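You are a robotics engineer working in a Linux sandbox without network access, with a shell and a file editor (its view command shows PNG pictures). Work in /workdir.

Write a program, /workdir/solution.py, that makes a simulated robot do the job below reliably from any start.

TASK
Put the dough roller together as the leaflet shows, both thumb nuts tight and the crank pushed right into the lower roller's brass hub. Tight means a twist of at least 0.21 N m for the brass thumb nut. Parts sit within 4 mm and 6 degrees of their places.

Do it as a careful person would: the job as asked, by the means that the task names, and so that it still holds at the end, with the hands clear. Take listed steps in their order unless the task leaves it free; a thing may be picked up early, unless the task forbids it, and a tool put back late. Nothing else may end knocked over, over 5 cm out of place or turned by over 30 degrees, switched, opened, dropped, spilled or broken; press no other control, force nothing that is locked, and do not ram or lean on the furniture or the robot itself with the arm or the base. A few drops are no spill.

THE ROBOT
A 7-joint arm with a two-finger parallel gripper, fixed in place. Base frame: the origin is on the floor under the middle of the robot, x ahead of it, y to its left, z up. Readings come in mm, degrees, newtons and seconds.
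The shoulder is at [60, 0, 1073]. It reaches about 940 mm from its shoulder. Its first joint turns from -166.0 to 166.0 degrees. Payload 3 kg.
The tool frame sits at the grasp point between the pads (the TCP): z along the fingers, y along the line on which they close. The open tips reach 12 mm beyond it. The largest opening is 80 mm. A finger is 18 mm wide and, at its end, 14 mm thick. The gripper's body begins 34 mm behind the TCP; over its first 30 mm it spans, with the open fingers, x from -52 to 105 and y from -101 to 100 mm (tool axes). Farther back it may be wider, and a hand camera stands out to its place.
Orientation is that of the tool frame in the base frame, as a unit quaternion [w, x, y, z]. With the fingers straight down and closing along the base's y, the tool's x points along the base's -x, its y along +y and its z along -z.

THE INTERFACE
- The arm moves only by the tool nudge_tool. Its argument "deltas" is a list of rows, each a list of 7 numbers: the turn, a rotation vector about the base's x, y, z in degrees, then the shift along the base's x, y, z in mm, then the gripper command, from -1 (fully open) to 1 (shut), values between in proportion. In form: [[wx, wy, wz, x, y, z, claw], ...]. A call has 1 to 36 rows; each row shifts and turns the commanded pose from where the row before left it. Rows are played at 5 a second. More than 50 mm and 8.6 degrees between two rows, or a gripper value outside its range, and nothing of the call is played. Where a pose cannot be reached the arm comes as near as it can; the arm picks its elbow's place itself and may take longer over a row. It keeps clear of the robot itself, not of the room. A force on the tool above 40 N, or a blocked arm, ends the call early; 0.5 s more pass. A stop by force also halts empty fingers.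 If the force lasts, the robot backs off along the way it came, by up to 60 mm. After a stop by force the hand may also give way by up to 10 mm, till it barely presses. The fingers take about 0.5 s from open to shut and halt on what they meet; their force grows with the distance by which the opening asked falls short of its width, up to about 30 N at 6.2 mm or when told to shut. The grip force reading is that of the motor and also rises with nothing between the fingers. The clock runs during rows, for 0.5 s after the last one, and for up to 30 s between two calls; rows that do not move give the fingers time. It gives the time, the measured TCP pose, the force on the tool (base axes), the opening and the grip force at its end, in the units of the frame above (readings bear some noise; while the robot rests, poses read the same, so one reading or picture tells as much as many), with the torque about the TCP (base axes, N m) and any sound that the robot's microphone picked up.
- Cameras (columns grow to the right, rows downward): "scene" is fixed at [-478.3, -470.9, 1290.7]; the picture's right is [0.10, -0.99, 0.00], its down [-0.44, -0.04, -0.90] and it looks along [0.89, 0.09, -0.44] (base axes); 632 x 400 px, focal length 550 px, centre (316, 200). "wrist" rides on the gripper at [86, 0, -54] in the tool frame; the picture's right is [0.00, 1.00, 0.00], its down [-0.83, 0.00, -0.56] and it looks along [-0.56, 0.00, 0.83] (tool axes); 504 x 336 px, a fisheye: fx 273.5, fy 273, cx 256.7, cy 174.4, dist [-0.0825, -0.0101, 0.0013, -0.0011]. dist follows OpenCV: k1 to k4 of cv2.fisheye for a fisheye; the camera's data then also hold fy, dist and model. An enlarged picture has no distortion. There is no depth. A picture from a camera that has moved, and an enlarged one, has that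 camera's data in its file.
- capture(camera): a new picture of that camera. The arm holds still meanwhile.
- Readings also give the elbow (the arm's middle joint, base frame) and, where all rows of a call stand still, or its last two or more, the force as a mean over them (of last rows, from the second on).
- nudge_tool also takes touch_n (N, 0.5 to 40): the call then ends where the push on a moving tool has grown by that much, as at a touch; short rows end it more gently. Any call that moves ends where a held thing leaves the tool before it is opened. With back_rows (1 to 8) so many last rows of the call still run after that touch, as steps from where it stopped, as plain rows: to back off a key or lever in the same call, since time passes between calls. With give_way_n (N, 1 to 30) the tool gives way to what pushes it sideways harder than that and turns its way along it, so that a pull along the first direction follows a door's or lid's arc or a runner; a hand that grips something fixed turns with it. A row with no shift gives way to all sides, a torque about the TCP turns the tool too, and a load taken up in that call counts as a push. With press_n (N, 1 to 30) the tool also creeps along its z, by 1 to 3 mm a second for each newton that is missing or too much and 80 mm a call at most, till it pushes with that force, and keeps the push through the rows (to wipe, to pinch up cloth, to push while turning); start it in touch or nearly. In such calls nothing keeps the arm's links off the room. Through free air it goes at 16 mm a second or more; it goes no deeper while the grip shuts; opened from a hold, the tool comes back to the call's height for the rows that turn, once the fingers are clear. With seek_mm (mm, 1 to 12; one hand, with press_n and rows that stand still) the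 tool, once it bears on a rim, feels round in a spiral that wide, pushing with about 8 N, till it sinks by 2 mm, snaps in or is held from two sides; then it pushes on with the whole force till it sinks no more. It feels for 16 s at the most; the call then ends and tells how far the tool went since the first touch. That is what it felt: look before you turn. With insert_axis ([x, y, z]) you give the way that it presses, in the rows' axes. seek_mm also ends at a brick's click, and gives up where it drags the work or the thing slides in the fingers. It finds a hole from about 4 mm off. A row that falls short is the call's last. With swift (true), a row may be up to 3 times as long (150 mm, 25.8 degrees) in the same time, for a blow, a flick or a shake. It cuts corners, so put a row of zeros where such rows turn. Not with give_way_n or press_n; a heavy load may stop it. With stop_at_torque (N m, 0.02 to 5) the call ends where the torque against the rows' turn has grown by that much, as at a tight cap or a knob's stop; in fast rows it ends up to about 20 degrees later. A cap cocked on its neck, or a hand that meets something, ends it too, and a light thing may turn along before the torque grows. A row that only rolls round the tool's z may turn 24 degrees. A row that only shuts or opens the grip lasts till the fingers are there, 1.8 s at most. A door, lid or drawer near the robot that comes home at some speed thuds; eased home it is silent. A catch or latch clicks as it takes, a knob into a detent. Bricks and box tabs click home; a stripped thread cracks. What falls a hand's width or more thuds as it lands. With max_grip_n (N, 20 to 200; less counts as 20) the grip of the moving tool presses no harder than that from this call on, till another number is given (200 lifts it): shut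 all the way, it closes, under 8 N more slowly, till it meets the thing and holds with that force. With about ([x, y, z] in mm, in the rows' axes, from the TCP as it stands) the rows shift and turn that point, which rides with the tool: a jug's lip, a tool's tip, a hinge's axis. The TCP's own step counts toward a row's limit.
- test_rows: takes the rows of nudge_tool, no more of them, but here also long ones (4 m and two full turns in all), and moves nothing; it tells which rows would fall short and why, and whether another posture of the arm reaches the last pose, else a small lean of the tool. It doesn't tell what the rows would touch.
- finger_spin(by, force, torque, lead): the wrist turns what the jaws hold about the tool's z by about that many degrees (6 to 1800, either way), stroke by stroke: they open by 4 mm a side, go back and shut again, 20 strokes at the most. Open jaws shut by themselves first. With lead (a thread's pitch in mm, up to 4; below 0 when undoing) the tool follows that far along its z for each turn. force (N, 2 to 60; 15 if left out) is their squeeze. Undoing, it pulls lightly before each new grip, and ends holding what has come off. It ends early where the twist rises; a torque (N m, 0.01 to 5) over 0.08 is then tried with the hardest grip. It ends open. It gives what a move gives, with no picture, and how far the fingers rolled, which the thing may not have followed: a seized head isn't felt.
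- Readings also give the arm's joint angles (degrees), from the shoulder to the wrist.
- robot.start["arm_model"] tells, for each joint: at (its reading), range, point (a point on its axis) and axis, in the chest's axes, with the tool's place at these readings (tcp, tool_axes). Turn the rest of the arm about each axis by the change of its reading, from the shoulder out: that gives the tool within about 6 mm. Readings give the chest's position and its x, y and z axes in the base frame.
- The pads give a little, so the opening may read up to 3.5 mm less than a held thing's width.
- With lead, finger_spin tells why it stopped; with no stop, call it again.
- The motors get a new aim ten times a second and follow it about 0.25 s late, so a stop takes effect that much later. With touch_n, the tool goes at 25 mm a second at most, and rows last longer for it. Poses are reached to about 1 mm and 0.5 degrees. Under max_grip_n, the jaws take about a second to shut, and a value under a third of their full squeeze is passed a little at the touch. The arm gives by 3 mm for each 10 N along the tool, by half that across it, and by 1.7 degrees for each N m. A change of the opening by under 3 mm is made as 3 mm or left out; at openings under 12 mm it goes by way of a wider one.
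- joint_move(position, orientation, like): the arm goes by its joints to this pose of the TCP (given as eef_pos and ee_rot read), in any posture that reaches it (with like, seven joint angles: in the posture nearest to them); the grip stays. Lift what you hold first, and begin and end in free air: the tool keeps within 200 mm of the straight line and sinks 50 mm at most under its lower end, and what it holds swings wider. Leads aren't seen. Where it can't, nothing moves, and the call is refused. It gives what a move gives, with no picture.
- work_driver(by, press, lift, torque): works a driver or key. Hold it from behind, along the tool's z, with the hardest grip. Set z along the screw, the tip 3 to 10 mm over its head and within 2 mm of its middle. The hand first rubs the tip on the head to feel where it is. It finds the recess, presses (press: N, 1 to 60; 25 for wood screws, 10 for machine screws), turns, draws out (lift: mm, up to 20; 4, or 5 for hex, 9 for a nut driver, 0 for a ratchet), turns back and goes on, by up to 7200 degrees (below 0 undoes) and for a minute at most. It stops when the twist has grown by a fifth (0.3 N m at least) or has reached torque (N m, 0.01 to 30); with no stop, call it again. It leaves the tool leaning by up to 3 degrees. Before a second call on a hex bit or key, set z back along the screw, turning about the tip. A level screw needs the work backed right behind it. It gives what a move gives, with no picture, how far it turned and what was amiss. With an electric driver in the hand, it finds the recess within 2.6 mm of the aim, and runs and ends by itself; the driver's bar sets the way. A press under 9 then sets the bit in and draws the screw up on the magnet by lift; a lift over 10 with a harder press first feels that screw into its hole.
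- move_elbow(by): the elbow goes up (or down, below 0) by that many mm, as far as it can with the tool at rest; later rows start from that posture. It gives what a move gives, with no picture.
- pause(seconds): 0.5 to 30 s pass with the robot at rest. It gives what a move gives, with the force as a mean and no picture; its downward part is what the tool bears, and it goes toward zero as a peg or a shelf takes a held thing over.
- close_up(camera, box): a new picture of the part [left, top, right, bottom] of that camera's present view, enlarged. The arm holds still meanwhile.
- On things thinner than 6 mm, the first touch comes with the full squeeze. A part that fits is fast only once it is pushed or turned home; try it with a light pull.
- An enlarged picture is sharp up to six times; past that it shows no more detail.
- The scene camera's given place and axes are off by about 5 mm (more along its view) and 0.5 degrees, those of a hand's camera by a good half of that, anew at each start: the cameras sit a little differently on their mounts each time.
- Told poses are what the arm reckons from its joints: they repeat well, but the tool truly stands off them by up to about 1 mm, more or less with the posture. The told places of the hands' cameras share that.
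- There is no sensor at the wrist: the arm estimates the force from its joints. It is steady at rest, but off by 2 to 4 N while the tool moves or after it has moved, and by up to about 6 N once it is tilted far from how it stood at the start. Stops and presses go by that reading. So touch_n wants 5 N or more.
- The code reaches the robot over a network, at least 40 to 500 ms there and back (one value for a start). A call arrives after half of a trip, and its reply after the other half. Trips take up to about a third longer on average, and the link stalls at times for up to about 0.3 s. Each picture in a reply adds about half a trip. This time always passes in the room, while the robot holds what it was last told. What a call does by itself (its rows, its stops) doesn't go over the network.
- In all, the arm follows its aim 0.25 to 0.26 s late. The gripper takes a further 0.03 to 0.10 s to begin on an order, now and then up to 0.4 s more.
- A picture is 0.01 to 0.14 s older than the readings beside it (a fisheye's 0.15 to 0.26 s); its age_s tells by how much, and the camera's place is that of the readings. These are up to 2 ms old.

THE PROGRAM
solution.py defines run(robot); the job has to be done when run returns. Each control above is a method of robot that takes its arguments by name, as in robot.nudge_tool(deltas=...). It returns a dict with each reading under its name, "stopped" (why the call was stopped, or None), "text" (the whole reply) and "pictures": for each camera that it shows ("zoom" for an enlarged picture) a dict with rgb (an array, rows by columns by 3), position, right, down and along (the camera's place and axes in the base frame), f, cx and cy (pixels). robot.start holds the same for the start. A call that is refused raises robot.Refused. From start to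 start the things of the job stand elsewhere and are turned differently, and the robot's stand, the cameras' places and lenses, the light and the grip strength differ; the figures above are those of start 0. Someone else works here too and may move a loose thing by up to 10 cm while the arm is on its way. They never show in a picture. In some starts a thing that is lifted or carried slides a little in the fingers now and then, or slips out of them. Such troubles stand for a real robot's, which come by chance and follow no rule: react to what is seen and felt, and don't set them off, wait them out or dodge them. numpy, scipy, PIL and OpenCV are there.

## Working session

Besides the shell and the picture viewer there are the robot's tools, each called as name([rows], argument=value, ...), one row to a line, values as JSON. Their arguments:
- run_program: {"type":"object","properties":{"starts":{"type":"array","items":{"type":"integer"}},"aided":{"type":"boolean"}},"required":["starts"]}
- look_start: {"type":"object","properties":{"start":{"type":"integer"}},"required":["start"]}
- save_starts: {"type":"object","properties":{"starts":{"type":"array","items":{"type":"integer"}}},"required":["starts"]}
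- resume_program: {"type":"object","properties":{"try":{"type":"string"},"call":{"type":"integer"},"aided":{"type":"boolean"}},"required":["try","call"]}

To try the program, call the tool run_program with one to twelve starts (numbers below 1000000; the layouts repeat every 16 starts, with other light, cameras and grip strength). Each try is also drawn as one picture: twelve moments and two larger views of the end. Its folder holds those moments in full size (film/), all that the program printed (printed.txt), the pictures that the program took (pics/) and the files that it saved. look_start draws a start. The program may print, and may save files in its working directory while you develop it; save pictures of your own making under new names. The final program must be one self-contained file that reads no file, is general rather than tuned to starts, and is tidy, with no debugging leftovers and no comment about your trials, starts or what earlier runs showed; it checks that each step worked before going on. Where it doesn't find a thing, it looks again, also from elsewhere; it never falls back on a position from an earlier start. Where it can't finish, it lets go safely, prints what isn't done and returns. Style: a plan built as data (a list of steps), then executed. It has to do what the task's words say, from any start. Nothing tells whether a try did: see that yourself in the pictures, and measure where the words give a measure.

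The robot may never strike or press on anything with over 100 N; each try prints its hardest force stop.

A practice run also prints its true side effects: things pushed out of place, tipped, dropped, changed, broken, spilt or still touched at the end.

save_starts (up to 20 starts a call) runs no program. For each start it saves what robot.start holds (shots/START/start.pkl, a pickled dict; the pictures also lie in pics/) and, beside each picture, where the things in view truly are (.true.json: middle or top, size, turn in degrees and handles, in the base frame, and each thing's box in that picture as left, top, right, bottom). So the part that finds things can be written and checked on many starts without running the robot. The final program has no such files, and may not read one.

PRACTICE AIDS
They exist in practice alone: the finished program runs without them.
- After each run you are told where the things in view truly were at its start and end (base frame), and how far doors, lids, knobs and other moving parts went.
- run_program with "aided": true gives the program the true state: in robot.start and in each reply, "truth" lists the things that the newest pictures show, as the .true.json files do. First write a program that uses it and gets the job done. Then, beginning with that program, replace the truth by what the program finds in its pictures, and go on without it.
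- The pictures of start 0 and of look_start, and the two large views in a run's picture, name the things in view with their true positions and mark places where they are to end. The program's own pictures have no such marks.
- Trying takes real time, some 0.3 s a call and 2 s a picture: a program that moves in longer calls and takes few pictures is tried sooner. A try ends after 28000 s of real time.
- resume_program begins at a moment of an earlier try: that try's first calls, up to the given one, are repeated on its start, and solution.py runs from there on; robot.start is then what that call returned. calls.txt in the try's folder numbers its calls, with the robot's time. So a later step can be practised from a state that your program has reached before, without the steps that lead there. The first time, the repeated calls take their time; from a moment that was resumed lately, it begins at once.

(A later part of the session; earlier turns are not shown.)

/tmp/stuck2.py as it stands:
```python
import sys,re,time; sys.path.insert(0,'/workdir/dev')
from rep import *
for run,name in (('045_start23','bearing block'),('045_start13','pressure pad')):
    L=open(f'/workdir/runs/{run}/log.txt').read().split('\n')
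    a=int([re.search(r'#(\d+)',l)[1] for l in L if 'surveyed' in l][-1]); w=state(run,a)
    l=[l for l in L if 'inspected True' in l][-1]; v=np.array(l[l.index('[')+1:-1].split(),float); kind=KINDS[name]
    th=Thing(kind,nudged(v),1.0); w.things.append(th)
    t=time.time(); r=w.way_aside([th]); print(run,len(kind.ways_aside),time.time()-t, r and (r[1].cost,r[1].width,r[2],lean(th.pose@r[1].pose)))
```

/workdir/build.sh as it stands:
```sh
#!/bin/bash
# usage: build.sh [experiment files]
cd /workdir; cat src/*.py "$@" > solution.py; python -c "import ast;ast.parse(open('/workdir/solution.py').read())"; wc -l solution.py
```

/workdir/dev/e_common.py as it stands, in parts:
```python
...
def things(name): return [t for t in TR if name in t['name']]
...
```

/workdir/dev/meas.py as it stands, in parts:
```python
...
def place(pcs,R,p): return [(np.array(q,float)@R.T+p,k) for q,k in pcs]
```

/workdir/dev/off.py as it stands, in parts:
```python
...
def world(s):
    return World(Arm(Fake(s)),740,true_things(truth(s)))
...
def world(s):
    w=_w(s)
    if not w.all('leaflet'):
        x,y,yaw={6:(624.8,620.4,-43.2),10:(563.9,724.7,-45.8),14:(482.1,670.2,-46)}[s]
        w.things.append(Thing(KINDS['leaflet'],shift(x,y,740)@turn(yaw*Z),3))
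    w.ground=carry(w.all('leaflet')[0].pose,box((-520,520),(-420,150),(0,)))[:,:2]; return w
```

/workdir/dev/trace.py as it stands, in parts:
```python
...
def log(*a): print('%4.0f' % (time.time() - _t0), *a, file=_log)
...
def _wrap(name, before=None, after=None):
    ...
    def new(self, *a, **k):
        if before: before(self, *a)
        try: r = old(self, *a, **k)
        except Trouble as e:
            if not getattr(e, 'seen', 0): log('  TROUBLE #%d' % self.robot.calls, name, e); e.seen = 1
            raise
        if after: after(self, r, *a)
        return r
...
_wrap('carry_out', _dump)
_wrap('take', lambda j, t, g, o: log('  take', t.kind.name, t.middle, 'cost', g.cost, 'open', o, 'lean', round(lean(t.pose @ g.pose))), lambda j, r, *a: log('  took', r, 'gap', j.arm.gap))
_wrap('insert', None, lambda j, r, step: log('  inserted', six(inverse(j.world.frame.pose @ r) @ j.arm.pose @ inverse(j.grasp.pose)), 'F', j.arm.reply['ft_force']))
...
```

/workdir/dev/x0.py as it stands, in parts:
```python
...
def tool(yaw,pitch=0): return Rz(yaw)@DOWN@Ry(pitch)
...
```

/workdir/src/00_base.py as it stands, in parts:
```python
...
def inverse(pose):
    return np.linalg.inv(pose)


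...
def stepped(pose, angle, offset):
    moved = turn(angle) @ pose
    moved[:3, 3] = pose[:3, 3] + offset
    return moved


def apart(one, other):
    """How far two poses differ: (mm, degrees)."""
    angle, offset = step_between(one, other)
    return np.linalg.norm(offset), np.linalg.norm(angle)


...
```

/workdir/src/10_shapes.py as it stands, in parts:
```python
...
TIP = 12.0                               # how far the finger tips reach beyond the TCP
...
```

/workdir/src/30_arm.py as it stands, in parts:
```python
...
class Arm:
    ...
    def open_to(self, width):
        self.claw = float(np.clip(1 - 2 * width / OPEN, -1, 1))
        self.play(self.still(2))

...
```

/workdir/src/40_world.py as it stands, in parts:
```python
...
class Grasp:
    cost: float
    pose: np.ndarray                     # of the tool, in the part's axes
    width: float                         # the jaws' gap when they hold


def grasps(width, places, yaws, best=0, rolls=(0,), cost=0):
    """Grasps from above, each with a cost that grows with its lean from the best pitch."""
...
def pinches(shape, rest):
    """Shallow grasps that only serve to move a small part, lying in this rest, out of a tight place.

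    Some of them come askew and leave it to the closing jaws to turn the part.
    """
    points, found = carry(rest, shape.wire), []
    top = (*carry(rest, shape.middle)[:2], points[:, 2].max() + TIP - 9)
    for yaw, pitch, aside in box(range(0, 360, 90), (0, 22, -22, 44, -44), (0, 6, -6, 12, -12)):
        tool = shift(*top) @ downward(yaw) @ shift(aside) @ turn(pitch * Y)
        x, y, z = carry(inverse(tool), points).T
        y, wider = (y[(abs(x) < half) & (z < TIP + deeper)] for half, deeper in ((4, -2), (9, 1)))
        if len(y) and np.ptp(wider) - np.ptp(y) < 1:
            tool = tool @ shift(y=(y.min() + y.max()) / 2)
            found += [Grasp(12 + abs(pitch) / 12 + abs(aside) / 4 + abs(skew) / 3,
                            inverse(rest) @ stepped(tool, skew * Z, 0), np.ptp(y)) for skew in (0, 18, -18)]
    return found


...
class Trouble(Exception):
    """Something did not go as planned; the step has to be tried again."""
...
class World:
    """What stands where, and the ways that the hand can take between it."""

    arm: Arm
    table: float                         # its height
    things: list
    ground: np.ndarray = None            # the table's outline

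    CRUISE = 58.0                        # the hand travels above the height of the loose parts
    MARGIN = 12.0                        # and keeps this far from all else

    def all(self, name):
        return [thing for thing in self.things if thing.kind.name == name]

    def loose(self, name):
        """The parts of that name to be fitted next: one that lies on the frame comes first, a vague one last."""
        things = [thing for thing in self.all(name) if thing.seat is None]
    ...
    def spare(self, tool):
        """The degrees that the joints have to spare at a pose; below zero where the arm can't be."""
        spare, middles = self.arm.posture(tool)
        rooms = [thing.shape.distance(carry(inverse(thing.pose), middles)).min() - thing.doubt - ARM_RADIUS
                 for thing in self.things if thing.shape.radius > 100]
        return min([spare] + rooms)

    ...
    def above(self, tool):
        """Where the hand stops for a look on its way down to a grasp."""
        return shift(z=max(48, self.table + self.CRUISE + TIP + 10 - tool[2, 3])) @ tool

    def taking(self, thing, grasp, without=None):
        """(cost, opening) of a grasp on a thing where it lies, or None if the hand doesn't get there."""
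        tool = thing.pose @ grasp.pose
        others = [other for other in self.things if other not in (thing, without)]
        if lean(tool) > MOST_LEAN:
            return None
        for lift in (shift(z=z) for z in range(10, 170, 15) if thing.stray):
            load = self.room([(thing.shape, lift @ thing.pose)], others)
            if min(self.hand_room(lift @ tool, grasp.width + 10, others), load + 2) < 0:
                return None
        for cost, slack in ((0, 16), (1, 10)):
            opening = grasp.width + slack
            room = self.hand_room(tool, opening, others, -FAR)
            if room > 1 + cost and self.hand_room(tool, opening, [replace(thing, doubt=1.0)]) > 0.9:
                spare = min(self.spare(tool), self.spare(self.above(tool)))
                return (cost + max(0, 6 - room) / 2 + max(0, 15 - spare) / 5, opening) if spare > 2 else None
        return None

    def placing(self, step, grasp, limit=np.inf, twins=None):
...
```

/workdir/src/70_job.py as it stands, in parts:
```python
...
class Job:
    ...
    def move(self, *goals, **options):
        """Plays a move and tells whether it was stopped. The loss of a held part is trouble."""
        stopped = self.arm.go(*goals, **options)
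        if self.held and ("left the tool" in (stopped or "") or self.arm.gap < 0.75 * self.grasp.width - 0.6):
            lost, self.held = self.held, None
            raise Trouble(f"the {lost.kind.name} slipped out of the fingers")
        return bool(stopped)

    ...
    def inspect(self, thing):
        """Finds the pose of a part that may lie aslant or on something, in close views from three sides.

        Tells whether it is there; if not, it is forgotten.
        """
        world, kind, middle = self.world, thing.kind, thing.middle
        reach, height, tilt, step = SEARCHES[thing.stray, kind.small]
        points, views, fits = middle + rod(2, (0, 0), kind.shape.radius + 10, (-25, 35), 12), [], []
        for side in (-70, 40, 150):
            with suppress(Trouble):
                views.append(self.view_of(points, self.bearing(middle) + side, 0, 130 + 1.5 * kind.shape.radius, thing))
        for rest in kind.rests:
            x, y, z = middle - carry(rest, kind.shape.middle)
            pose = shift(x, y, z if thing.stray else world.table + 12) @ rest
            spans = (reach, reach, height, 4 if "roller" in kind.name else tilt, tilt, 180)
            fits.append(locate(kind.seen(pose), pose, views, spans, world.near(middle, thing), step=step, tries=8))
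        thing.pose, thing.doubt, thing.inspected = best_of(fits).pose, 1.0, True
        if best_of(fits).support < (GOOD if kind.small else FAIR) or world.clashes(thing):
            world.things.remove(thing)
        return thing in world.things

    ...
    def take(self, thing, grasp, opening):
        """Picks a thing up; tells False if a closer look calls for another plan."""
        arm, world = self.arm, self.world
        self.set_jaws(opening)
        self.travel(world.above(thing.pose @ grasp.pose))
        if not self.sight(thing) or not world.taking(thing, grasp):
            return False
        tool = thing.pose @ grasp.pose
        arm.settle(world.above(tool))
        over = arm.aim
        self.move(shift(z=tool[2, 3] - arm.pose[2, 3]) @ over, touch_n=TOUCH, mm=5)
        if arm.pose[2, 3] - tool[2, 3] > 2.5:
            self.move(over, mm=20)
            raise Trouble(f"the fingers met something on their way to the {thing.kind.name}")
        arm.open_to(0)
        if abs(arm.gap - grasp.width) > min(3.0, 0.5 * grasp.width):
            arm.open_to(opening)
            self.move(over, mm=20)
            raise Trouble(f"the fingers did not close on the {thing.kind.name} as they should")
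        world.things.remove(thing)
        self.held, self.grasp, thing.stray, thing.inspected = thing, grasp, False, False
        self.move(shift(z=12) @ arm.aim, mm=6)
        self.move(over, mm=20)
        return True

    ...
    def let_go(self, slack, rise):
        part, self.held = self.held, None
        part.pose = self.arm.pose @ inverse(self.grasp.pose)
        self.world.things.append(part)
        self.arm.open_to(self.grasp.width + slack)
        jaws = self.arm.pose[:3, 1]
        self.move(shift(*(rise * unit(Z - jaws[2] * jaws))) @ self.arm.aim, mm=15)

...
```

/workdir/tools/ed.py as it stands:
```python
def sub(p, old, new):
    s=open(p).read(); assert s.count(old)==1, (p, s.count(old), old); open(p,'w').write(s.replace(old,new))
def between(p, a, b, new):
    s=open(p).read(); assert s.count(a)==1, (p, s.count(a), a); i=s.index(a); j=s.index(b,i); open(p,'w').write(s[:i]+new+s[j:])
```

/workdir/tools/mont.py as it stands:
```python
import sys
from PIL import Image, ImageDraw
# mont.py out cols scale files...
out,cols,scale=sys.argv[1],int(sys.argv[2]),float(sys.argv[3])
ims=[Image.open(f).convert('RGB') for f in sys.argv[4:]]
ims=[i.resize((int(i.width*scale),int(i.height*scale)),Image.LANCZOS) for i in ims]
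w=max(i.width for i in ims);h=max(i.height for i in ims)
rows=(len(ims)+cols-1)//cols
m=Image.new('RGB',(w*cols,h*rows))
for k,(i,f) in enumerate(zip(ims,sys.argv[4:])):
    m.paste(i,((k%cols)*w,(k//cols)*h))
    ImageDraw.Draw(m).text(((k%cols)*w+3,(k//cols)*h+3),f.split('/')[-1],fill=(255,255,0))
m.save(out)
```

run_program(starts=[138,140,141,142,143,144,145,146,147,148])

```text
start 138: the program ran to its end; ended at 1553 s after 760 calls; force stops 0; side effects: none; picture: runs/046_start138/film.png
truly, at the start (base frame, mm): dough roller frame middle [445.0, 428.0, 831.0], turned -137.0 degrees; steel flour pan middle [756.0, 410.0, 750.0], turned -24.0 degrees; cream bearing block middle [426.0, 583.0, 763.0], turned -126.0 degrees; cream bearing block middle [171.0, 601.0, 763.0], turned -46.0 degrees; cream bearing block middle [495.0, 654.0, 763.0], turned -42.0 degrees; cream bearing block middle [370.0, 544.0, 763.0], turned -31.0 degrees; black pressure pad middle [131.0, 637.0, 748.0], turned 97.0 degrees; black pressure pad middle [315.0, 481.0, 748.0], turned 84.0 degrees; drive roller middle [255.0, 687.0, 768.0], turned -61.0 degrees; plain roller middle [314.0, 734.0, 768.0], turned -61.0 degrees; green bridge plate middle [660.0, 232.0, 752.0], turned 132.0 degrees; crank with a red handle middle [533.0, 186.0, 748.0], turned 17.0 degrees; brass thumb nut middle [624.0, 129.0, 748.0], turned -147.0 degrees; brass thumb nut middle [676.0, 36.0, 748.0], turned 91.0 degrees
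truly, at the end (base frame, mm): dough roller frame middle [444.0, 428.0, 831.0], turned -137.0 degrees; steel flour pan middle [444.0, 428.0, 773.0], turned 42.0 degrees; cream bearing block middle [382.0, 371.0, 861.0], turned -137.0 degrees; cream bearing block middle [382.0, 371.0, 814.0], turned 43.0 degrees; cream bearing block middle [507.0, 486.0, 814.0], turned -138.0 degrees; black pressure pad middle [382.0, 371.0, 893.0], turned -137.0 degrees; drive roller middle [436.0, 421.0, 830.0], turned -137.0 degrees; plain roller middle [444.0, 427.0, 877.0], turned -138.0 degrees; green bridge plate middle [444.0, 428.0, 913.0], turned 43.0 degrees; crank with a red handle middle [338.0, 335.0, 802.0], turned -139.0 degrees; brass thumb nut middle [399.0, 351.0, 915.0], turned -52.0 degrees; brass thumb nut middle [490.0, 505.0, 915.0], turned 11.0 degrees
first pressure pad: the pressure pad is not where it was
The dough roller is put together.

start 140: the program ran to its end; ended at 1828 s after 844 calls; force stops 0; side effects: none; picture: runs/046_start140/film.png
truly, at the start (base frame, mm): dough roller frame middle [447.0, 563.0, 831.0], turned -52.0 degrees; steel flour pan middle [700.0, 383.0, 750.0], turned -167.0 degrees; cream bearing block middle [190.0, 638.0, 763.0], turned -154.0 degrees; cream bearing block middle [89.0, 608.0, 763.0], turned -177.0 degrees; cream bearing block middle [230.0, 468.0, 763.0], turned 7.0 degrees; cream bearing block middle [392.0, 418.0, 763.0], turned 104.0 degrees; black pressure pad middle [170.0, 500.0, 748.0], turned 113.0 degrees; black pressure pad middle [209.0, 578.0, 748.0], turned -167.0 degrees; drive roller middle [185.0, 742.0, 768.0], turned -42.0 degrees; plain roller middle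 [226.0, 805.0, 768.0], turned -42.0 degrees; green bridge plate middle [562.0, 294.0, 752.0], turned -45.0 degrees; crank with a red handle middle [283.0, 378.0, 748.0], turned -88.0 degrees; brass thumb nut middle [401.0, 309.0, 748.0], turned -29.0 degrees; brass thumb nut middle [592.0, 132.0, 748.0], turned -13.0 degrees
truly, at the end (base frame, mm): dough roller frame middle [446.0, 563.0, 831.0], turned -52.0 degrees; steel flour pan middle [447.0, 562.0, 773.0], turned 128.0 degrees; cream bearing block middle [499.0, 497.0, 861.0], turned 128.0 degrees; cream bearing block middle [393.0, 630.0, 814.0], turned 129.0 degrees; cream bearing block middle [393.0, 630.0, 861.0], turned -51.0 degrees; cream bearing block middle [499.0, 497.0, 814.0], turned -52.0 degrees; black pressure pad middle [499.0, 496.0, 893.0], turned 128.0 degrees; drive roller middle [453.0, 554.0, 830.0], turned -51.0 degrees; plain roller middle [446.0, 564.0, 877.0], turned -51.0 degrees; green bridge plate middle [446.0, 564.0, 913.0], turned 128.0 degrees; crank with a red handle middle [532.0, 451.0, 802.0], turned -53.0 degrees; brass thumb nut middle [373.0, 613.0, 915.0], turned -94.0 degrees; brass thumb nut middle [519.0, 512.0, 915.0], turned -56.0 degrees
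flour pan onto the base: the flour pan slipped out of the fingers
crank into the brass hub: the crank slipped out of the fingers
The dough roller is put together.

start 141: the program ran to its end; ended at 1442 s after 733 calls; force stops 0; side effects: none; picture: runs/046_start141/film.png
truly, at the start (base frame, mm): dough roller frame middle [522.0, 522.0, 831.0], turned -141.0 degrees; steel flour pan middle [782.0, 418.0, 750.0], turned -104.0 degrees; cream bearing block middle [259.0, 568.0, 763.0], turned -138.0 degrees; cream bearing block middle [161.0, 571.0, 763.0], turned -3.0 degrees; cream bearing block middle [120.0, 624.0, 763.0], turned 53.0 degrees; cream bearing block middle [411.0, 636.0, 763.0], turned 118.0 degrees; black pressure pad middle [175.0, 667.0, 748.0], turned 7.0 degrees; black pressure pad middle [286.0, 507.0, 748.0], turned -60.0 degrees; drive roller middle [267.0, 741.0, 768.0], turned -22.0 degrees; plain roller middle [283.0, 814.0, 768.0], turned -22.0 degrees; green bridge plate middle [663.0, 267.0, 752.0], turned 130.0 degrees; crank with a red handle middle [449.0, 297.0, 748.0], turned -17.0 degrees; brass thumb nut middle [566.0, 230.0, 748.0], turned 1.0 degrees; brass thumb nut middle [527.0, 187.0, 748.0], turned 97.0 degrees
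truly, at the end (base frame, mm): dough roller frame middle [521.0, 521.0, 831.0], turned -142.0 degrees; steel flour pan middle [519.0, 520.0, 773.0], turned -142.0 degrees; cream bearing block middle [588.0, 575.0, 814.0], turned 39.0 degrees; cream bearing block middle [455.0, 469.0, 861.0], turned -141.0 degrees; cream bearing block middle [455.0, 469.0, 814.0], turned 39.0 degrees; black pressure pad middle [455.0, 468.0, 893.0], turned 39.0 degrees; drive roller middle [513.0, 515.0, 830.0], turned -141.0 degrees; plain roller middle [522.0, 522.0, 877.0], turned 38.0 degrees; green bridge plate middle [521.0, 522.0, 913.0], turned 39.0 degrees; crank with a red handle middle [410.0, 435.0, 802.0], turned -143.0 degrees; brass thumb nut middle [572.0, 595.0, 915.0], turned -125.0 degrees; brass thumb nut middle [471.0, 448.0, 915.0], turned -145.0 degrees
The dough roller is put together.

start 142: the program ran to its end; ended at 1649 s after 810 calls; force stops 0; side effects: none; picture: runs/046_start142/film.png
truly, at the start (base frame, mm): dough roller frame middle [315.0, 470.0, 831.0], turned -161.0 degrees; steel flour pan middle [580.0, 401.0, 750.0], turned -42.0 degrees; cream bearing block middle [65.0, 517.0, 763.0], turned -180.0 degrees; cream bearing block middle [4.0, 638.0, 763.0], turned -91.0 degrees; cream bearing block middle [96.0, 638.0, 763.0], turned -133.0 degrees; cream bearing block middle [369.0, 700.0, 763.0], turned -152.0 degrees; black pressure pad middle [138.0, 552.0, 748.0], turned 112.0 degrees; black pressure pad middle [3.0, 570.0, 748.0], turned -137.0 degrees; drive roller middle [168.0, 722.0, 768.0], turned -41.0 degrees; plain roller middle [207.0, 786.0, 768.0], turned -41.0 degrees; green bridge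 plate middle [702.0, 242.0, 752.0], turned -137.0 degrees; crank with a red handle middle [442.0, 280.0, 748.0], turned -19.0 degrees; brass thumb nut middle [487.0, 118.0, 748.0], turned 128.0 degrees; brass thumb nut middle [591.0, 52.0, 748.0], turned 167.0 degrees; wooden roller cradle middle [182.0, 758.0, 755.0], turned -41.0 degrees
truly, at the end (base frame, mm): dough roller frame middle [315.0, 470.0, 831.0], turned -161.0 degrees; steel flour pan middle [316.0, 471.0, 773.0], turned -161.0 degrees; cream bearing block middle [235.0, 442.0, 814.0], turned -161.0 degrees; cream bearing block middle [395.0, 497.0, 814.0], turned -161.0 degrees; cream bearing block middle [235.0, 442.0, 861.0], turned -161.0 degrees; black pressure pad middle [235.0, 442.0, 892.0], turned -161.0 degrees; drive roller middle [304.0, 466.0, 830.0], turned -161.0 degrees; plain roller middle [315.0, 470.0, 877.0], turned -161.0 degrees; green bridge plate middle [316.0, 469.0, 913.0], turned -161.0 degrees; crank with a red handle middle [181.0, 425.0, 802.0], turned -163.0 degrees; brass thumb nut middle [386.0, 522.0, 915.0], turned -171.0 degrees; brass thumb nut middle [243.0, 417.0, 915.0], turned -142.0 degrees
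The dough roller is put together.

start 143: the program ran to its end; ended at 1578 s after 747 calls; force stops 0; side effects: none; picture: runs/046_start143/film.png
truly, at the start (base frame, mm): dough roller frame middle [502.0, 109.0, 831.0], turned -161.0 degrees; steel flour pan middle [628.0, -86.0, 750.0], turned 166.0 degrees; cream bearing block middle [348.0, 282.0, 763.0], turned 82.0 degrees; cream bearing block middle [463.0, 435.0, 763.0], turned 92.0 degrees; cream bearing block middle [669.0, 164.0, 763.0], turned 60.0 degrees; cream bearing block middle [473.0, 266.0, 763.0], turned -167.0 degrees; black pressure pad middle [692.0, 251.0, 748.0], turned -132.0 degrees; black pressure pad middle [722.0, 382.0, 748.0], turned 136.0 degrees; drive roller middle [550.0, 381.0, 768.0], turned -93.0 degrees; plain roller middle [624.0, 389.0, 768.0], turned -93.0 degrees; green bridge plate middle [480.0, -165.0, 752.0], turned -90.0 degrees; crank with a red handle middle [370.0, -95.0, 748.0], turned 58.0 degrees; brass thumb nut middle [385.0, -187.0, 748.0], turned -92.0 degrees; brass thumb nut middle [357.0, -240.0, 748.0], turned 29.0 degrees; wooden roller cradle middle [586.0, 391.0, 755.0], turned -93.0 degrees
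truly, at the end (base frame, mm): dough roller frame middle [501.0, 109.0, 831.0], turned -161.0 degrees; steel flour pan middle [501.0, 110.0, 773.0], turned 19.0 degrees; cream bearing block middle [582.0, 136.0, 814.0], turned 19.0 degrees; cream bearing block middle [582.0, 137.0, 861.0], turned -161.0 degrees; cream bearing block middle [421.0, 82.0, 861.0], turned -161.0 degrees; cream bearing block middle [420.0, 81.0, 814.0], turned 19.0 degrees; black pressure pad middle [421.0, 82.0, 893.0], turned -161.0 degrees; drive roller middle [491.0, 106.0, 830.0], turned -161.0 degrees; plain roller middle [500.0, 110.0, 877.0], turned -161.0 degrees; green bridge plate middle [500.0, 109.0, 913.0], turned 19.0 degrees; crank with a red handle middle [367.0, 65.0, 802.0], turned -163.0 degrees; brass thumb nut middle [429.0, 57.0, 915.0], turned 59.0 degrees; brass thumb nut middle [573.0, 161.0, 915.0], turned -59.0 degrees
The dough roller is put together.

start 144: the program ran to its end; ended at 1314 s after 715 calls; force stops 0; side effects: none; picture: runs/046_start144/film.png
truly, at the start (base frame, mm): dough roller frame middle [481.0, -386.0, 831.0], turned -129.0 degrees; steel flour pan middle [358.0, -618.0, 750.0], turned -169.0 degrees; cream bearing block middle [546.0, -158.0, 763.0], turned 107.0 degrees; cream bearing block middle [392.0, -132.0, 763.0], turned 51.0 degrees; cream bearing block middle [547.0, -65.0, 763.0], turned 126.0 degrees; cream bearing block middle [622.0, -83.0, 763.0], turned 170.0 degrees; black pressure pad middle [384.0, -277.0, 748.0], turned 144.0 degrees; black pressure pad middle [470.0, -56.0, 748.0], turned -122.0 degrees; drive roller middle [645.0, -158.0, 768.0], turned -134.0 degrees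; plain roller middle [707.0, -200.0, 768.0], turned -134.0 degrees; green bridge plate middle [237.0, -534.0, 752.0], turned -138.0 degrees; crank with a red handle middle [292.0, -342.0, 748.0], turned 127.0 degrees; brass thumb nut middle [203.0, -421.0, 748.0], turned -36.0 degrees; brass thumb nut middle [147.0, -516.0, 748.0], turned 116.0 degrees; leaflet middle [739.0, -518.0, 873.0], turned -130.0 degrees
truly, at the end (base frame, mm): dough roller frame middle [480.0, -385.0, 831.0], turned -129.0 degrees; steel flour pan middle [481.0, -384.0, 773.0], turned 51.0 degrees; cream bearing block middle [427.0, -451.0, 861.0], turned 51.0 degrees; cream bearing block middle [534.0, -318.0, 861.0], turned 51.0 degrees; cream bearing block middle [428.0, -450.0, 814.0], turned -129.0 degrees; cream bearing block middle [534.0, -318.0, 814.0], turned -129.0 degrees; black pressure pad middle [534.0, -318.0, 893.0], turned -129.0 degrees; black pressure pad middle [427.0, -451.0, 893.0], turned -128.0 degrees; drive roller middle [473.0, -393.0, 830.0], turned -129.0 degrees; plain roller middle [480.0, -384.0, 877.0], turned -129.0 degrees; green bridge plate middle [481.0, -385.0, 913.0], turned 51.0 degrees; crank with a red handle middle [391.0, -493.0, 802.0], turned -130.0 degrees; brass thumb nut middle [513.0, -302.0, 915.0], turned -163.0 degrees; brass thumb nut middle [447.0, -467.0, 915.0], turned 173.0 degrees
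The dough roller is put together.

start 145: the program ran to its end; ended at 1503 s after 799 calls; force stops 0; side effects: none; picture: runs/046_start145/film.png
truly, at the start (base frame, mm): dough roller frame middle [403.0, 382.0, 831.0], turned -31.0 degrees; steel flour pan middle [628.0, 249.0, 750.0], turned -11.0 degrees; cream bearing block middle [252.0, 303.0, 763.0], turned 172.0 degrees; cream bearing block middle [154.0, 306.0, 763.0], turned 19.0 degrees; cream bearing block middle [293.0, 260.0, 763.0], turned 80.0 degrees; cream bearing block middle [58.0, 414.0, 763.0], turned 143.0 degrees; black pressure pad middle [191.0, 405.0, 748.0], turned 71.0 degrees; black pressure pad middle [108.0, 462.0, 748.0], turned 67.0 degrees; drive roller middle [227.0, 581.0, 768.0], turned -57.0 degrees; plain roller middle [282.0, 633.0, 768.0], turned -57.0 degrees; green bridge plate middle [527.0, 152.0, 752.0], turned -45.0 degrees; crank with a red handle middle [364.0, 167.0, 748.0], turned -67.0 degrees; brass thumb nut middle [440.0, 14.0, 748.0], turned -27.0 degrees; brass thumb nut middle [507.0, -19.0, 748.0], turned 44.0 degrees; wooden roller cradle middle [250.0, 612.0, 755.0], turned -57.0 degrees; leaflet middle [611.0, 585.0, 873.0], turned -52.0 degrees
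truly, at the end (base frame, mm): dough roller frame middle [402.0, 381.0, 831.0], turned -30.0 degrees; steel flour pan middle [403.0, 380.0, 773.0], turned -30.0 degrees; cream bearing block middle [329.0, 424.0, 814.0], turned 150.0 degrees; cream bearing block middle [329.0, 425.0, 861.0], turned -30.0 degrees; cream bearing block middle [476.0, 339.0, 861.0], turned -30.0 degrees; cream bearing block middle [476.0, 339.0, 815.0], turned -30.0 degrees; black pressure pad middle [329.0, 425.0, 893.0], turned -30.0 degrees; black pressure pad middle [476.0, 339.0, 893.0], turned -30.0 degrees; drive roller middle [412.0, 376.0, 830.0], turned -30.0 degrees; plain roller middle [404.0, 381.0, 877.0], turned -30.0 degrees; green bridge plate middle [402.0, 382.0, 913.0], turned 150.0 degrees; crank with a red handle middle [523.0, 308.0, 802.0], turned -32.0 degrees; brass thumb nut middle [316.0, 402.0, 915.0], turned 146.0 degrees; brass thumb nut middle [489.0, 361.0, 915.0], turned 20.0 degrees; leaflet middle [611.0, 585.0, 873.0], turned -52.0 degrees
second thumb nut: the fingers did not close on the thumb nut as they should
The dough roller is put together.

start 146: the program ran to its end; ended at 1913 s after 730 calls; force stops 0; side effects: none; picture: runs/046_start146/film.png
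truly, at the start (base frame, mm): dough roller frame middle [414.0, 541.0, 831.0], turned -45.0 degrees; steel flour pan middle [732.0, 488.0, 750.0], turned -123.0 degrees; cream bearing block middle [257.0, 487.0, 763.0], turned -12.0 degrees; cream bearing block middle [127.0, 698.0, 763.0], turned 2.0 degrees; cream bearing block middle [389.0, 732.0, 763.0], turned -64.0 degrees; cream bearing block middle [477.0, 669.0, 763.0], turned 2.0 degrees; black pressure pad middle [110.0, 584.0, 748.0], turned 69.0 degrees; black pressure pad middle [223.0, 617.0, 748.0], turned 14.0 degrees; drive roller middle [194.0, 774.0, 768.0], turned -54.0 degrees; plain roller middle [247.0, 827.0, 768.0], turned -54.0 degrees; green bridge plate middle [552.0, 303.0, 752.0], turned -40.0 degrees; crank with a red handle middle [321.0, 397.0, 748.0], turned -120.0 degrees; brass thumb nut middle [570.0, 167.0, 748.0], turned -52.0 degrees; brass thumb nut middle [753.0, 256.0, 748.0], turned -33.0 degrees
truly, at the end (base frame, mm): dough roller frame middle [414.0, 541.0, 831.0], turned -45.0 degrees; steel flour pan middle [415.0, 539.0, 773.0], turned -45.0 degrees; cream bearing block middle [474.0, 481.0, 814.0], turned 135.0 degrees; cream bearing block middle [474.0, 481.0, 861.0], turned -45.0 degrees; cream bearing block middle [342.0, 689.0, 756.0], turned -53.0 degrees; cream bearing block middle [353.0, 601.0, 814.0], turned -45.0 degrees; black pressure pad middle [110.0, 584.0, 748.0], turned 69.0 degrees; black pressure pad middle [223.0, 617.0, 748.0], turned 14.0 degrees; drive roller middle [423.0, 532.0, 830.0], turned -45.0 degrees; plain roller middle [247.0, 827.0, 768.0], turned -54.0 degrees; green bridge plate middle [552.0, 303.0, 752.0], turned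 -40.0 degrees; crank with a red handle middle [321.0, 397.0, 748.0], turned -120.0 degrees; brass thumb nut middle [570.0, 167.0, 748.0], turned -52.0 degrees; brass thumb nut middle [753.0, 256.0, 748.0], turned -33.0 degrees; wooden roller cradle middle [216.0, 805.0, 755.0], turned -54.0 degrees; leaflet middle [525.0, 827.0, 873.0], turned -46.0 degrees
first lower bearing block: the bearing block is not where it was
second lower bearing block: the bearing block slipped out of the fingers
second upper bearing block: the fingers did not close on the bearing block as they should
second upper bearing block: the fingers did not close on the bearing block as they should
second upper bearing block: the fingers did not close on the bearing block as they should
second upper bearing block: the fingers did not close on the bearing block as they should
second upper bearing block: the fingers did not close on the bearing block as they should
second upper bearing block: the fingers did not close on the bearing block as they should
second upper bearing block: the fingers did not close on the bearing block as they should
second upper bearing block: the fingers did not close on the bearing block as they should
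Not done: second upper bearing block; plain roller; look at the frame with both rollers; first pressure pad; second pressure pad; bridge plate; look at the frame with the plate; first thumb nut; second thumb nut; run both thumb nuts down; tighten both thumb nuts; look at the frame with the nuts; crank into the brass hub

start 147: the program ran to its end; ended at 1497 s after 848 calls; force stops 0; side effects: none; picture: runs/046_start147/film.png
truly, at the start (base frame, mm): dough roller frame middle [385.0, 435.0, 831.0], turned -42.0 degrees; steel flour pan middle [653.0, 356.0, 750.0], turned -41.0 degrees; cream bearing block middle [120.0, 439.0, 763.0], turned -96.0 degrees; cream bearing block middle [24.0, 566.0, 763.0], turned -130.0 degrees; cream bearing block middle [487.0, 520.0, 763.0], turned -128.0 degrees; cream bearing block middle [289.0, 316.0, 763.0], turned -153.0 degrees; black pressure pad middle [233.0, 368.0, 748.0], turned -156.0 degrees; black pressure pad middle [178.0, 416.0, 748.0], turned 28.0 degrees; drive roller middle [190.0, 632.0, 768.0], turned -51.0 degrees; plain roller middle [240.0, 688.0, 768.0], turned -51.0 degrees; green bridge plate middle [556.0, 206.0, 752.0], turned -41.0 degrees; crank with a red handle middle [415.0, 179.0, 748.0], turned -137.0 degrees; brass thumb nut middle [516.0, 129.0, 748.0], turned 7.0 degrees; brass thumb nut middle [609.0, 47.0, 748.0], turned -145.0 degrees
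truly, at the end (base frame, mm): dough roller frame middle [384.0, 435.0, 831.0], turned -42.0 degrees; steel flour pan middle [384.0, 435.0, 773.0], turned 138.0 degrees; cream bearing block middle [320.0, 492.0, 814.0], turned -42.0 degrees; cream bearing block middle [447.0, 378.0, 814.0], turned -42.0 degrees; cream bearing block middle [320.0, 492.0, 861.0], turned 138.0 degrees; cream bearing block middle [447.0, 378.0, 861.0], turned -42.0 degrees; black pressure pad middle [320.0, 492.0, 892.0], turned 138.0 degrees; black pressure pad middle [447.0, 378.0, 893.0], turned -42.0 degrees; drive roller middle [392.0, 428.0, 830.0], turned -42.0 degrees; plain roller middle [383.0, 435.0, 877.0], turned -42.0 degrees; green bridge plate middle [383.0, 435.0, 913.0], turned 138.0 degrees; crank with a red handle middle [485.0, 337.0, 802.0], turned -43.0 degrees; brass thumb nut middle [303.0, 472.0, 915.0], turned -141.0 degrees; brass thumb nut middle [464.0, 397.0, 915.0], turned -8.0 degrees
flour pan onto the base: the flour pan slipped out of the fingers
The dough roller is put together.

start 148: the program ran to its end; ended at 1641 s after 891 calls; force stops 0; side effects: none; picture: runs/046_start148/film.png
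truly, at the start (base frame, mm): dough roller frame middle [396.0, 528.0, 831.0], turned -57.0 degrees; steel flour pan middle [754.0, 415.0, 750.0], turned 177.0 degrees; cream bearing block middle [243.0, 398.0, 763.0], turned -90.0 degrees; cream bearing block middle [137.0, 482.0, 763.0], turned -148.0 degrees; cream bearing block middle [12.0, 618.0, 763.0], turned -21.0 degrees; cream bearing block middle [81.0, 636.0, 763.0], turned -105.0 degrees; black pressure pad middle [209.0, 507.0, 748.0], turned 82.0 degrees; black pressure pad middle [7.0, 706.0, 748.0], turned -152.0 degrees; drive roller middle [222.0, 728.0, 768.0], turned -53.0 degrees; plain roller middle [273.0, 783.0, 768.0], turned -53.0 degrees; green bridge plate middle [548.0, 287.0, 752.0], turned -27.0 degrees; crank with a red handle middle [403.0, 257.0, 748.0], turned 137.0 degrees; brass thumb nut middle [506.0, 164.0, 748.0], turned -52.0 degrees; brass thumb nut middle [651.0, 134.0, 748.0], turned -23.0 degrees
truly, at the end (base frame, mm): dough roller frame middle [395.0, 527.0, 831.0], turned -56.0 degrees; steel flour pan middle [395.0, 527.0, 773.0], turned 124.0 degrees; cream bearing block middle [442.0, 457.0, 861.0], turned 124.0 degrees; cream bearing block middle [443.0, 457.0, 814.0], turned -56.0 degrees; cream bearing block middle [347.0, 599.0, 861.0], turned 124.0 degrees; cream bearing block middle [348.0, 599.0, 814.0], turned 124.0 degrees; black pressure pad middle [347.0, 598.0, 893.0], turned -56.0 degrees; black pressure pad middle [442.0, 458.0, 892.0], turned 124.0 degrees; drive roller middle [401.0, 518.0, 830.0], turned -56.0 degrees; plain roller middle [395.0, 528.0, 877.0], turned -56.0 degrees; green bridge plate middle [396.0, 528.0, 913.0],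 turned -56.0 degrees; crank with a red handle middle [473.0, 410.0, 802.0], turned -58.0 degrees; brass thumb nut middle [326.0, 583.0, 915.0], turned 132.0 degrees; brass thumb nut middle [464.0, 471.0, 915.0], turned -10.0 degrees
first lower bearing block: the bearing block is not where it was
second upper bearing block: the bearing block slipped out of the fingers
The dough roller is put together.
```

```bash
cd /workdir/runs/046_start146 && ls; ls pics | tail -30 | tr '\n' ' '; tail -42 calls.txt | cut -c1-170
```

```text
calls.txt
film
film.png
pics
printed.txt
solution.py
748_wrist.json 748_wrist.png 750_wrist.json 750_wrist.png 752_wrist.json 752_wrist.png 756_zoom.json 756_zoom.png 758_zoom.json 758_zoom.png 760_zoom.json 760_zoom.png 762_zoom.json 762_zoom.png 764_zoom.json 764_zoom.png 766_zoom.json 766_zoom.png 768_zoom.json 768_zoom.png 770_zoom.json 770_zoom.png 772_zoom.json 772_zoom.png 774_zoom.json 774_zoom.png 776_zoom.json 776_zoom.png 779_zoom.json 779_zoom.png 689 1807.8 s nudge_tool
690 1807.9 s capture
691 1810.8 s nudge_tool
692 1810.9 s capture
693 1813.6 s nudge_tool
694 1813.7 s capture
695 1816.4 s nudge_tool
696 1816.5 s capture
697 1818.7 s nudge_tool
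698 1826.6 s nudge_tool
699 1829.0 s nudge_tool
700 1829.1 s close_up
701 1833.7 s nudge_tool
702 1833.8 s close_up
703 1838.3 s nudge_tool
704 1838.4 s close_up
705 1843.1 s nudge_tool
706 1843.2 s close_up
707 1860.6 s nudge_tool
708 1860.7 s close_up
709 1864.3 s nudge_tool
710 1864.4 s close_up
711 1871.5 s nudge_tool
712 1871.6 s close_up
713 1878.0 s nudge_tool
714 1878.0 s close_up
715 1882.3 s nudge_tool
716 1882.4 s close_up
717 1886.6 s nudge_tool
718 1886.7 s close_up
719 1891.6 s nudge_tool
720 1891.7 s close_up
721 1895.2 s nudge_tool
722 1900.7 s nudge_tool
723 1900.8 s close_up
724 1903.1 s nudge_tool
725 1903.9 s nudge_tool
726 1906.5 s nudge_tool
727 1907.7 s nudge_tool
728 1908.7 s nudge_tool
729 1909.9 s nudge_tool
730 1913.2 s nudge_tool
```

View /workdir/runs/046_start146/film.png

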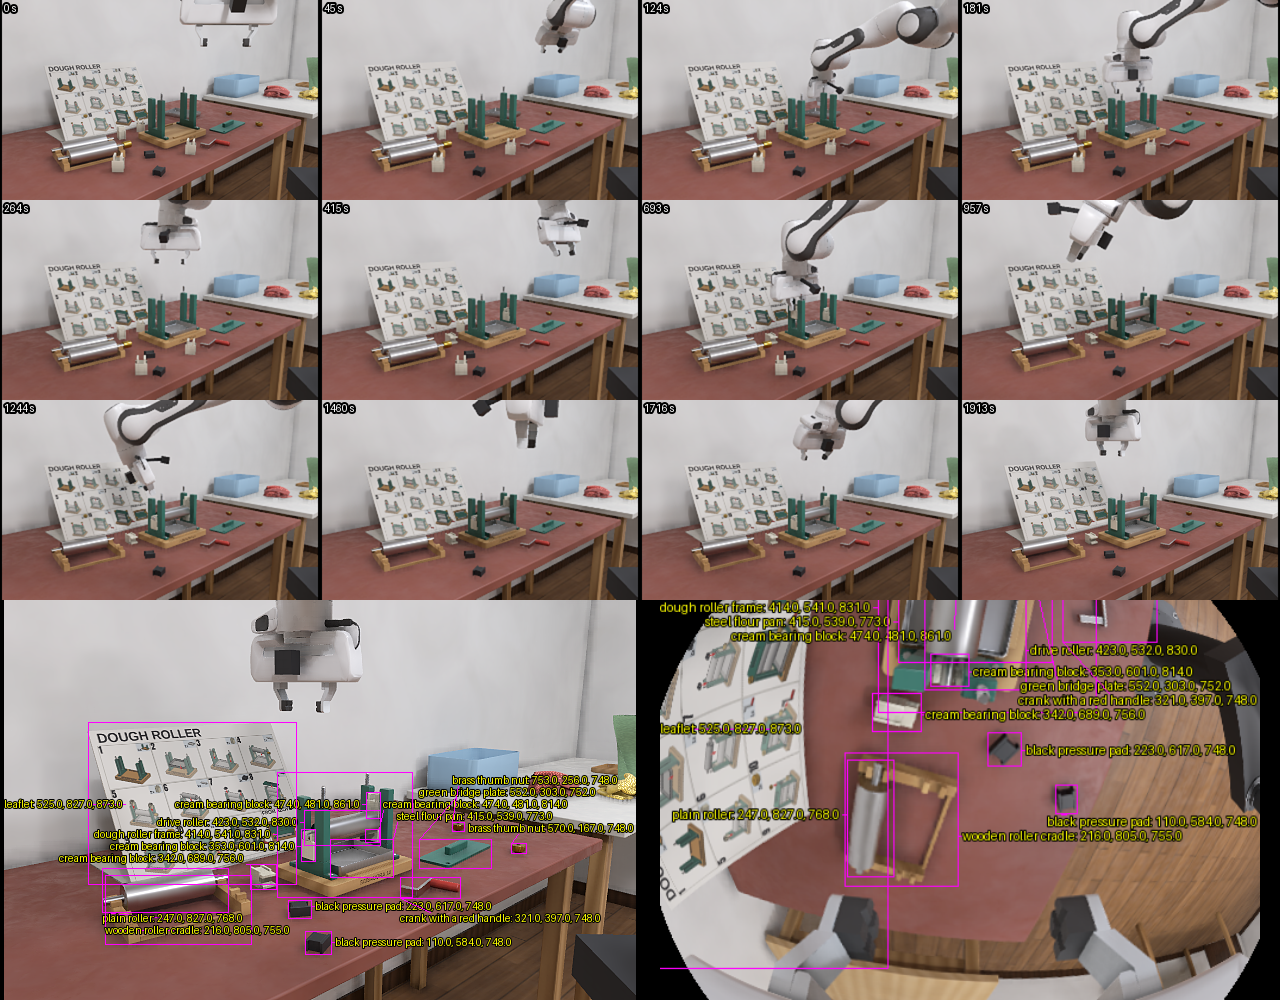

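```bash
cd /workdir/runs/046_start146 && python ../../tools/mont.py /tmp/m.png 3 0.8 pics/772_zoom.png pics/774_zoom.png pics/776_zoom.png pics/779_zoom.png pics/770_zoom.png pics/768_zoom.png; cat pics/779_zoom.json | tr -d ' \n' | cut -c1-500
```

```text
{"position":[412.8,640.0,876.7],"right":[-0.5686,-0.8226,-0.0011],"down":[-0.68,0.4692,0.5635],"along":[-0.463,0.3211,-0.8261],"f":864.6,"cx":250.7,"cy":235.7,"age_s":0.183}
```

View /tmp/m.png

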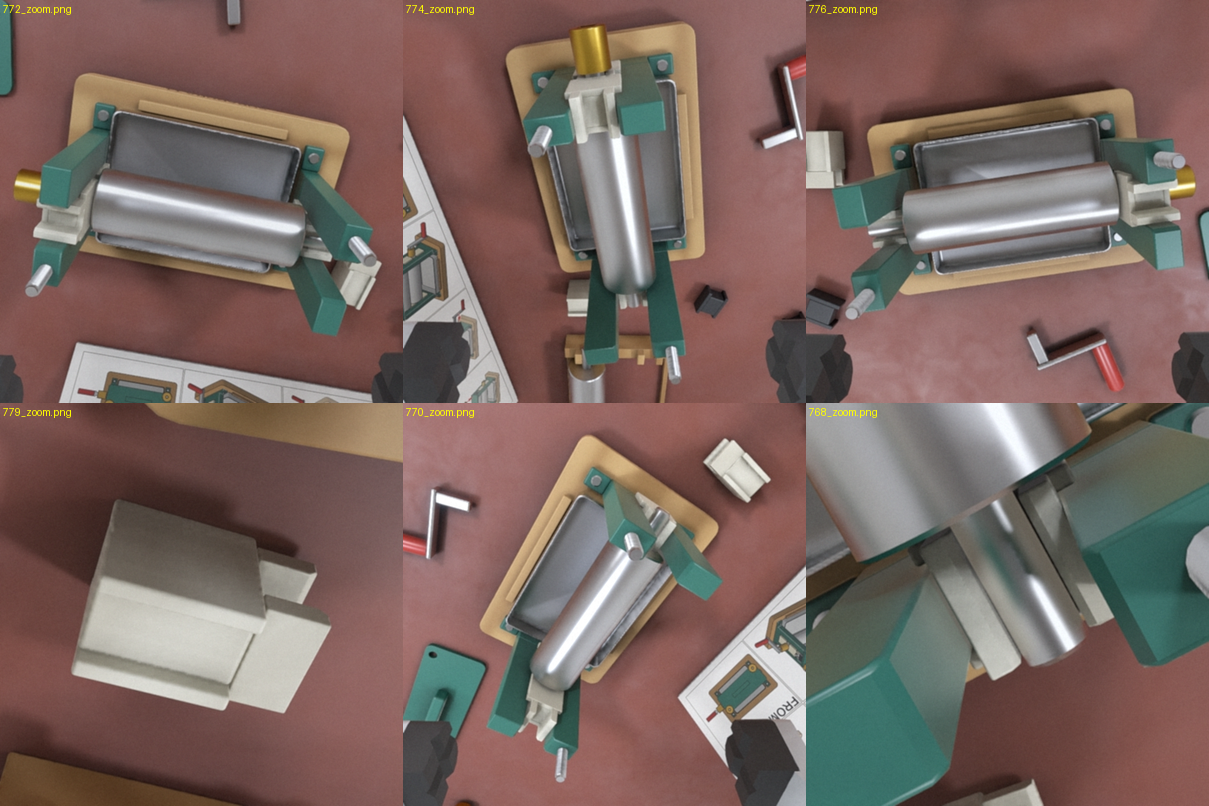

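```bash
cd /workdir && cat > /tmp/e3.py <<'EOF'
from ed import *
W, J = 'src/40_world.py', 'src/70_job.py'
sub(W, '''    width: float                         # the jaws' gap when they hold

''', '''    width: float                         # the jaws' gap when they hold
    wider: float = 0.0                   # what is added to that if the part stays askew between them

''')
sub(W, '''    """Shallow grasps that only serve to move a small part, lying in this rest, out of a tight place.

    Some of them come askew and leave it to the closing jaws to turn the part.
    """''', '''    """Shallow grasps, square or askew, that only serve to move a small part in this rest out of a tight place."""''')
sub(W, '''        y, wider = (y[(abs(x) < half) & (z < TIP + deeper)] for half, deeper in ((4, -2), (9, 1)))
        if len(y) and np.ptp(wider) - np.ptp(y) < 1:''', '''        y, more = (y[(abs(x) < half) & (z < TIP + deeper)] for half, deeper in ((4, -2), (9, 1)))
        if len(y) and np.ptp(more) - np.ptp(y) < 1:''')
sub(W, '''            found += [Grasp(12 + abs(pitch) / 12 + abs(aside) / 4 + abs(skew) / 3,
                            inverse(rest) @ stepped(tool, skew * Z, 0), np.ptp(y)) for skew in (0, 18, -18)]
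''', '''            found += [Grasp(12 + abs(pitch) / 12 + abs(aside) / 4 + abs(skew) / 2,
                            inverse(rest) @ stepped(tool, skew * Z, 0), np.ptp(y), abs(skew) / 2)
                      for skew in (0, 18, -18)]
''')
sub(W, '''    ground: np.ndarray = None            # the table's outline
''', '''    ground: np.ndarray = None            # the table's outline
    misses: tuple = ()                   # the tool's poses in grasps that have failed
''')
sub(W, '''                spare = min(self.spare(tool), self.spare(self.above(tool)))
''', '''                spare = min(self.spare(tool), self.spare(self.above(tool)))
                cost += 6 * sum(apart(tool, miss)[0] < 25 and abs(tool[:3, 1] @ miss[:3, 1]) > 0.98
                                for miss in self.misses)
''')
between(J, '''        if arm.pose[2, 3] - tool[2, 3] > 2.5:''', '''        world.things.remove(thing)
        self.held, self.grasp''', '''        down, leeway = arm.pose[2, 3] - tool[2, 3] < 2.5, min(3.0, 0.5 * grasp.width)
        if down:
            arm.open_to(0)
        if not (down and -leeway < arm.gap - grasp.width < leeway + grasp.wider):
            world.misses += (tool,)
            arm.open_to(opening)
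            self.move(over, mm=20)
            raise Trouble(f"the fingers did not {'close on' if down else 'get down to'} the {thing.kind.name}")
''')
EOF
cat tools/ed.py; PYTHONPATH=tools python /tmp/e3.py; grep -n "def take" -A30 src/70_job.py
```

```text
def sub(p, old, new):
    s=open(p).read(); assert s.count(old)==1, (p, s.count(old), old); open(p,'w').write(s.replace(old,new))
def between(p, a, b, new):
    s=open(p).read(); assert s.count(a)==1, (p, s.count(a), a); i=s.index(a); j=s.index(b,i); open(p,'w').write(s[:i]+new+s[j:])
288:    def take(self, thing, grasp, opening):
289-        """Picks a thing up; tells False if a closer look calls for another plan."""
290-        arm, world = self.arm, self.world
291-        self.set_jaws(opening)
292-        self.travel(world.above(thing.pose @ grasp.pose))
293-        if not self.sight(thing) or not world.taking(thing, grasp):
294-            return False
295-        tool = thing.pose @ grasp.pose
296-        arm.settle(world.above(tool))
297-        over = arm.aim
298-        self.move(shift(z=tool[2, 3] - arm.pose[2, 3]) @ over, touch_n=TOUCH, mm=5)
299-        down, leeway = arm.pose[2, 3] - tool[2, 3] < 2.5, min(3.0, 0.5 * grasp.width)
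300-        if down:
301-            arm.open_to(0)
302-        if not (down and -leeway < arm.gap - grasp.width < leeway + grasp.wider):
303-            world.misses += (tool,)
304-            arm.open_to(opening)
305-            self.move(over, mm=20)
306-            raise Trouble(f"the fingers did not {'close on' if down else 'get down to'} the {thing.kind.name}")
307-        world.things.remove(thing)
308-        self.held, self.grasp, thing.stray, thing.inspected = thing, grasp, False, False
309-        self.move(shift(z=12) @ arm.aim, mm=6)
310-        self.move(over, mm=20)
311-        return True
312-
313-    def check_grasp(self, beside=(), others=()):
314-        """Measures how the held part sits in the fingers, in a view that also holds the points beside it."""
315-        part, arm = self.held, self.arm
316-        view = arm.look(np.vstack([carry(arm.pose @ inverse(self.grasp.pose), part.shape.corners), *beside]), 8)
317-        found = locate(part.shape, view.tool @ inverse(self.grasp.pose), [view], part.kind.play, others, view.tool)
318-        if found.support < FAIR:
```

```bash
cd /workdir && cat > /tmp/e4.py <<'EOF'
from ed import *
J = 'src/70_job.py'
sub(J, '''        self.arm.open_to(self.grasp.width + slack)''', '''        self.arm.open_to(self.grasp.width + self.grasp.wider + slack)''')
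sub('dev/trace.py', '''lambda j, r, *a: log('  took', r, 'gap', j.arm.gap))''', '''lambda j, r, *a: log('  took', r, 'gap', j.arm.gap, 'of', a[1].width, a[1].wider))''')
sub('dev/trace.py', '''log('  TROUBLE #%d' % self.robot.calls, name, e); e.seen = 1''', '''log('  TROUBLE #%d' % self.robot.calls, name, e, 'gaps', self.robot.gaps[-4:]); e.seen = 1''')
EOF
PYTHONPATH=tools python /tmp/e4.py; ./build.sh dev/trace.py; awk 'length>120{print FILENAME": "FNR": "length}' src/*.py; python /tmp/stuck2.py
```

```text
2079 solution.py
045_start23 1684 1.1329166889190674 (np.float64(21.0), np.float64(31.8), np.float64(47.8), np.float64(0.09899803158032973))
045_start13 1402 0.9065649509429932 (np.float64(27.666666666666664), np.float64(25.0), np.float64(41.0), np.float64(44.509142656591536))
```

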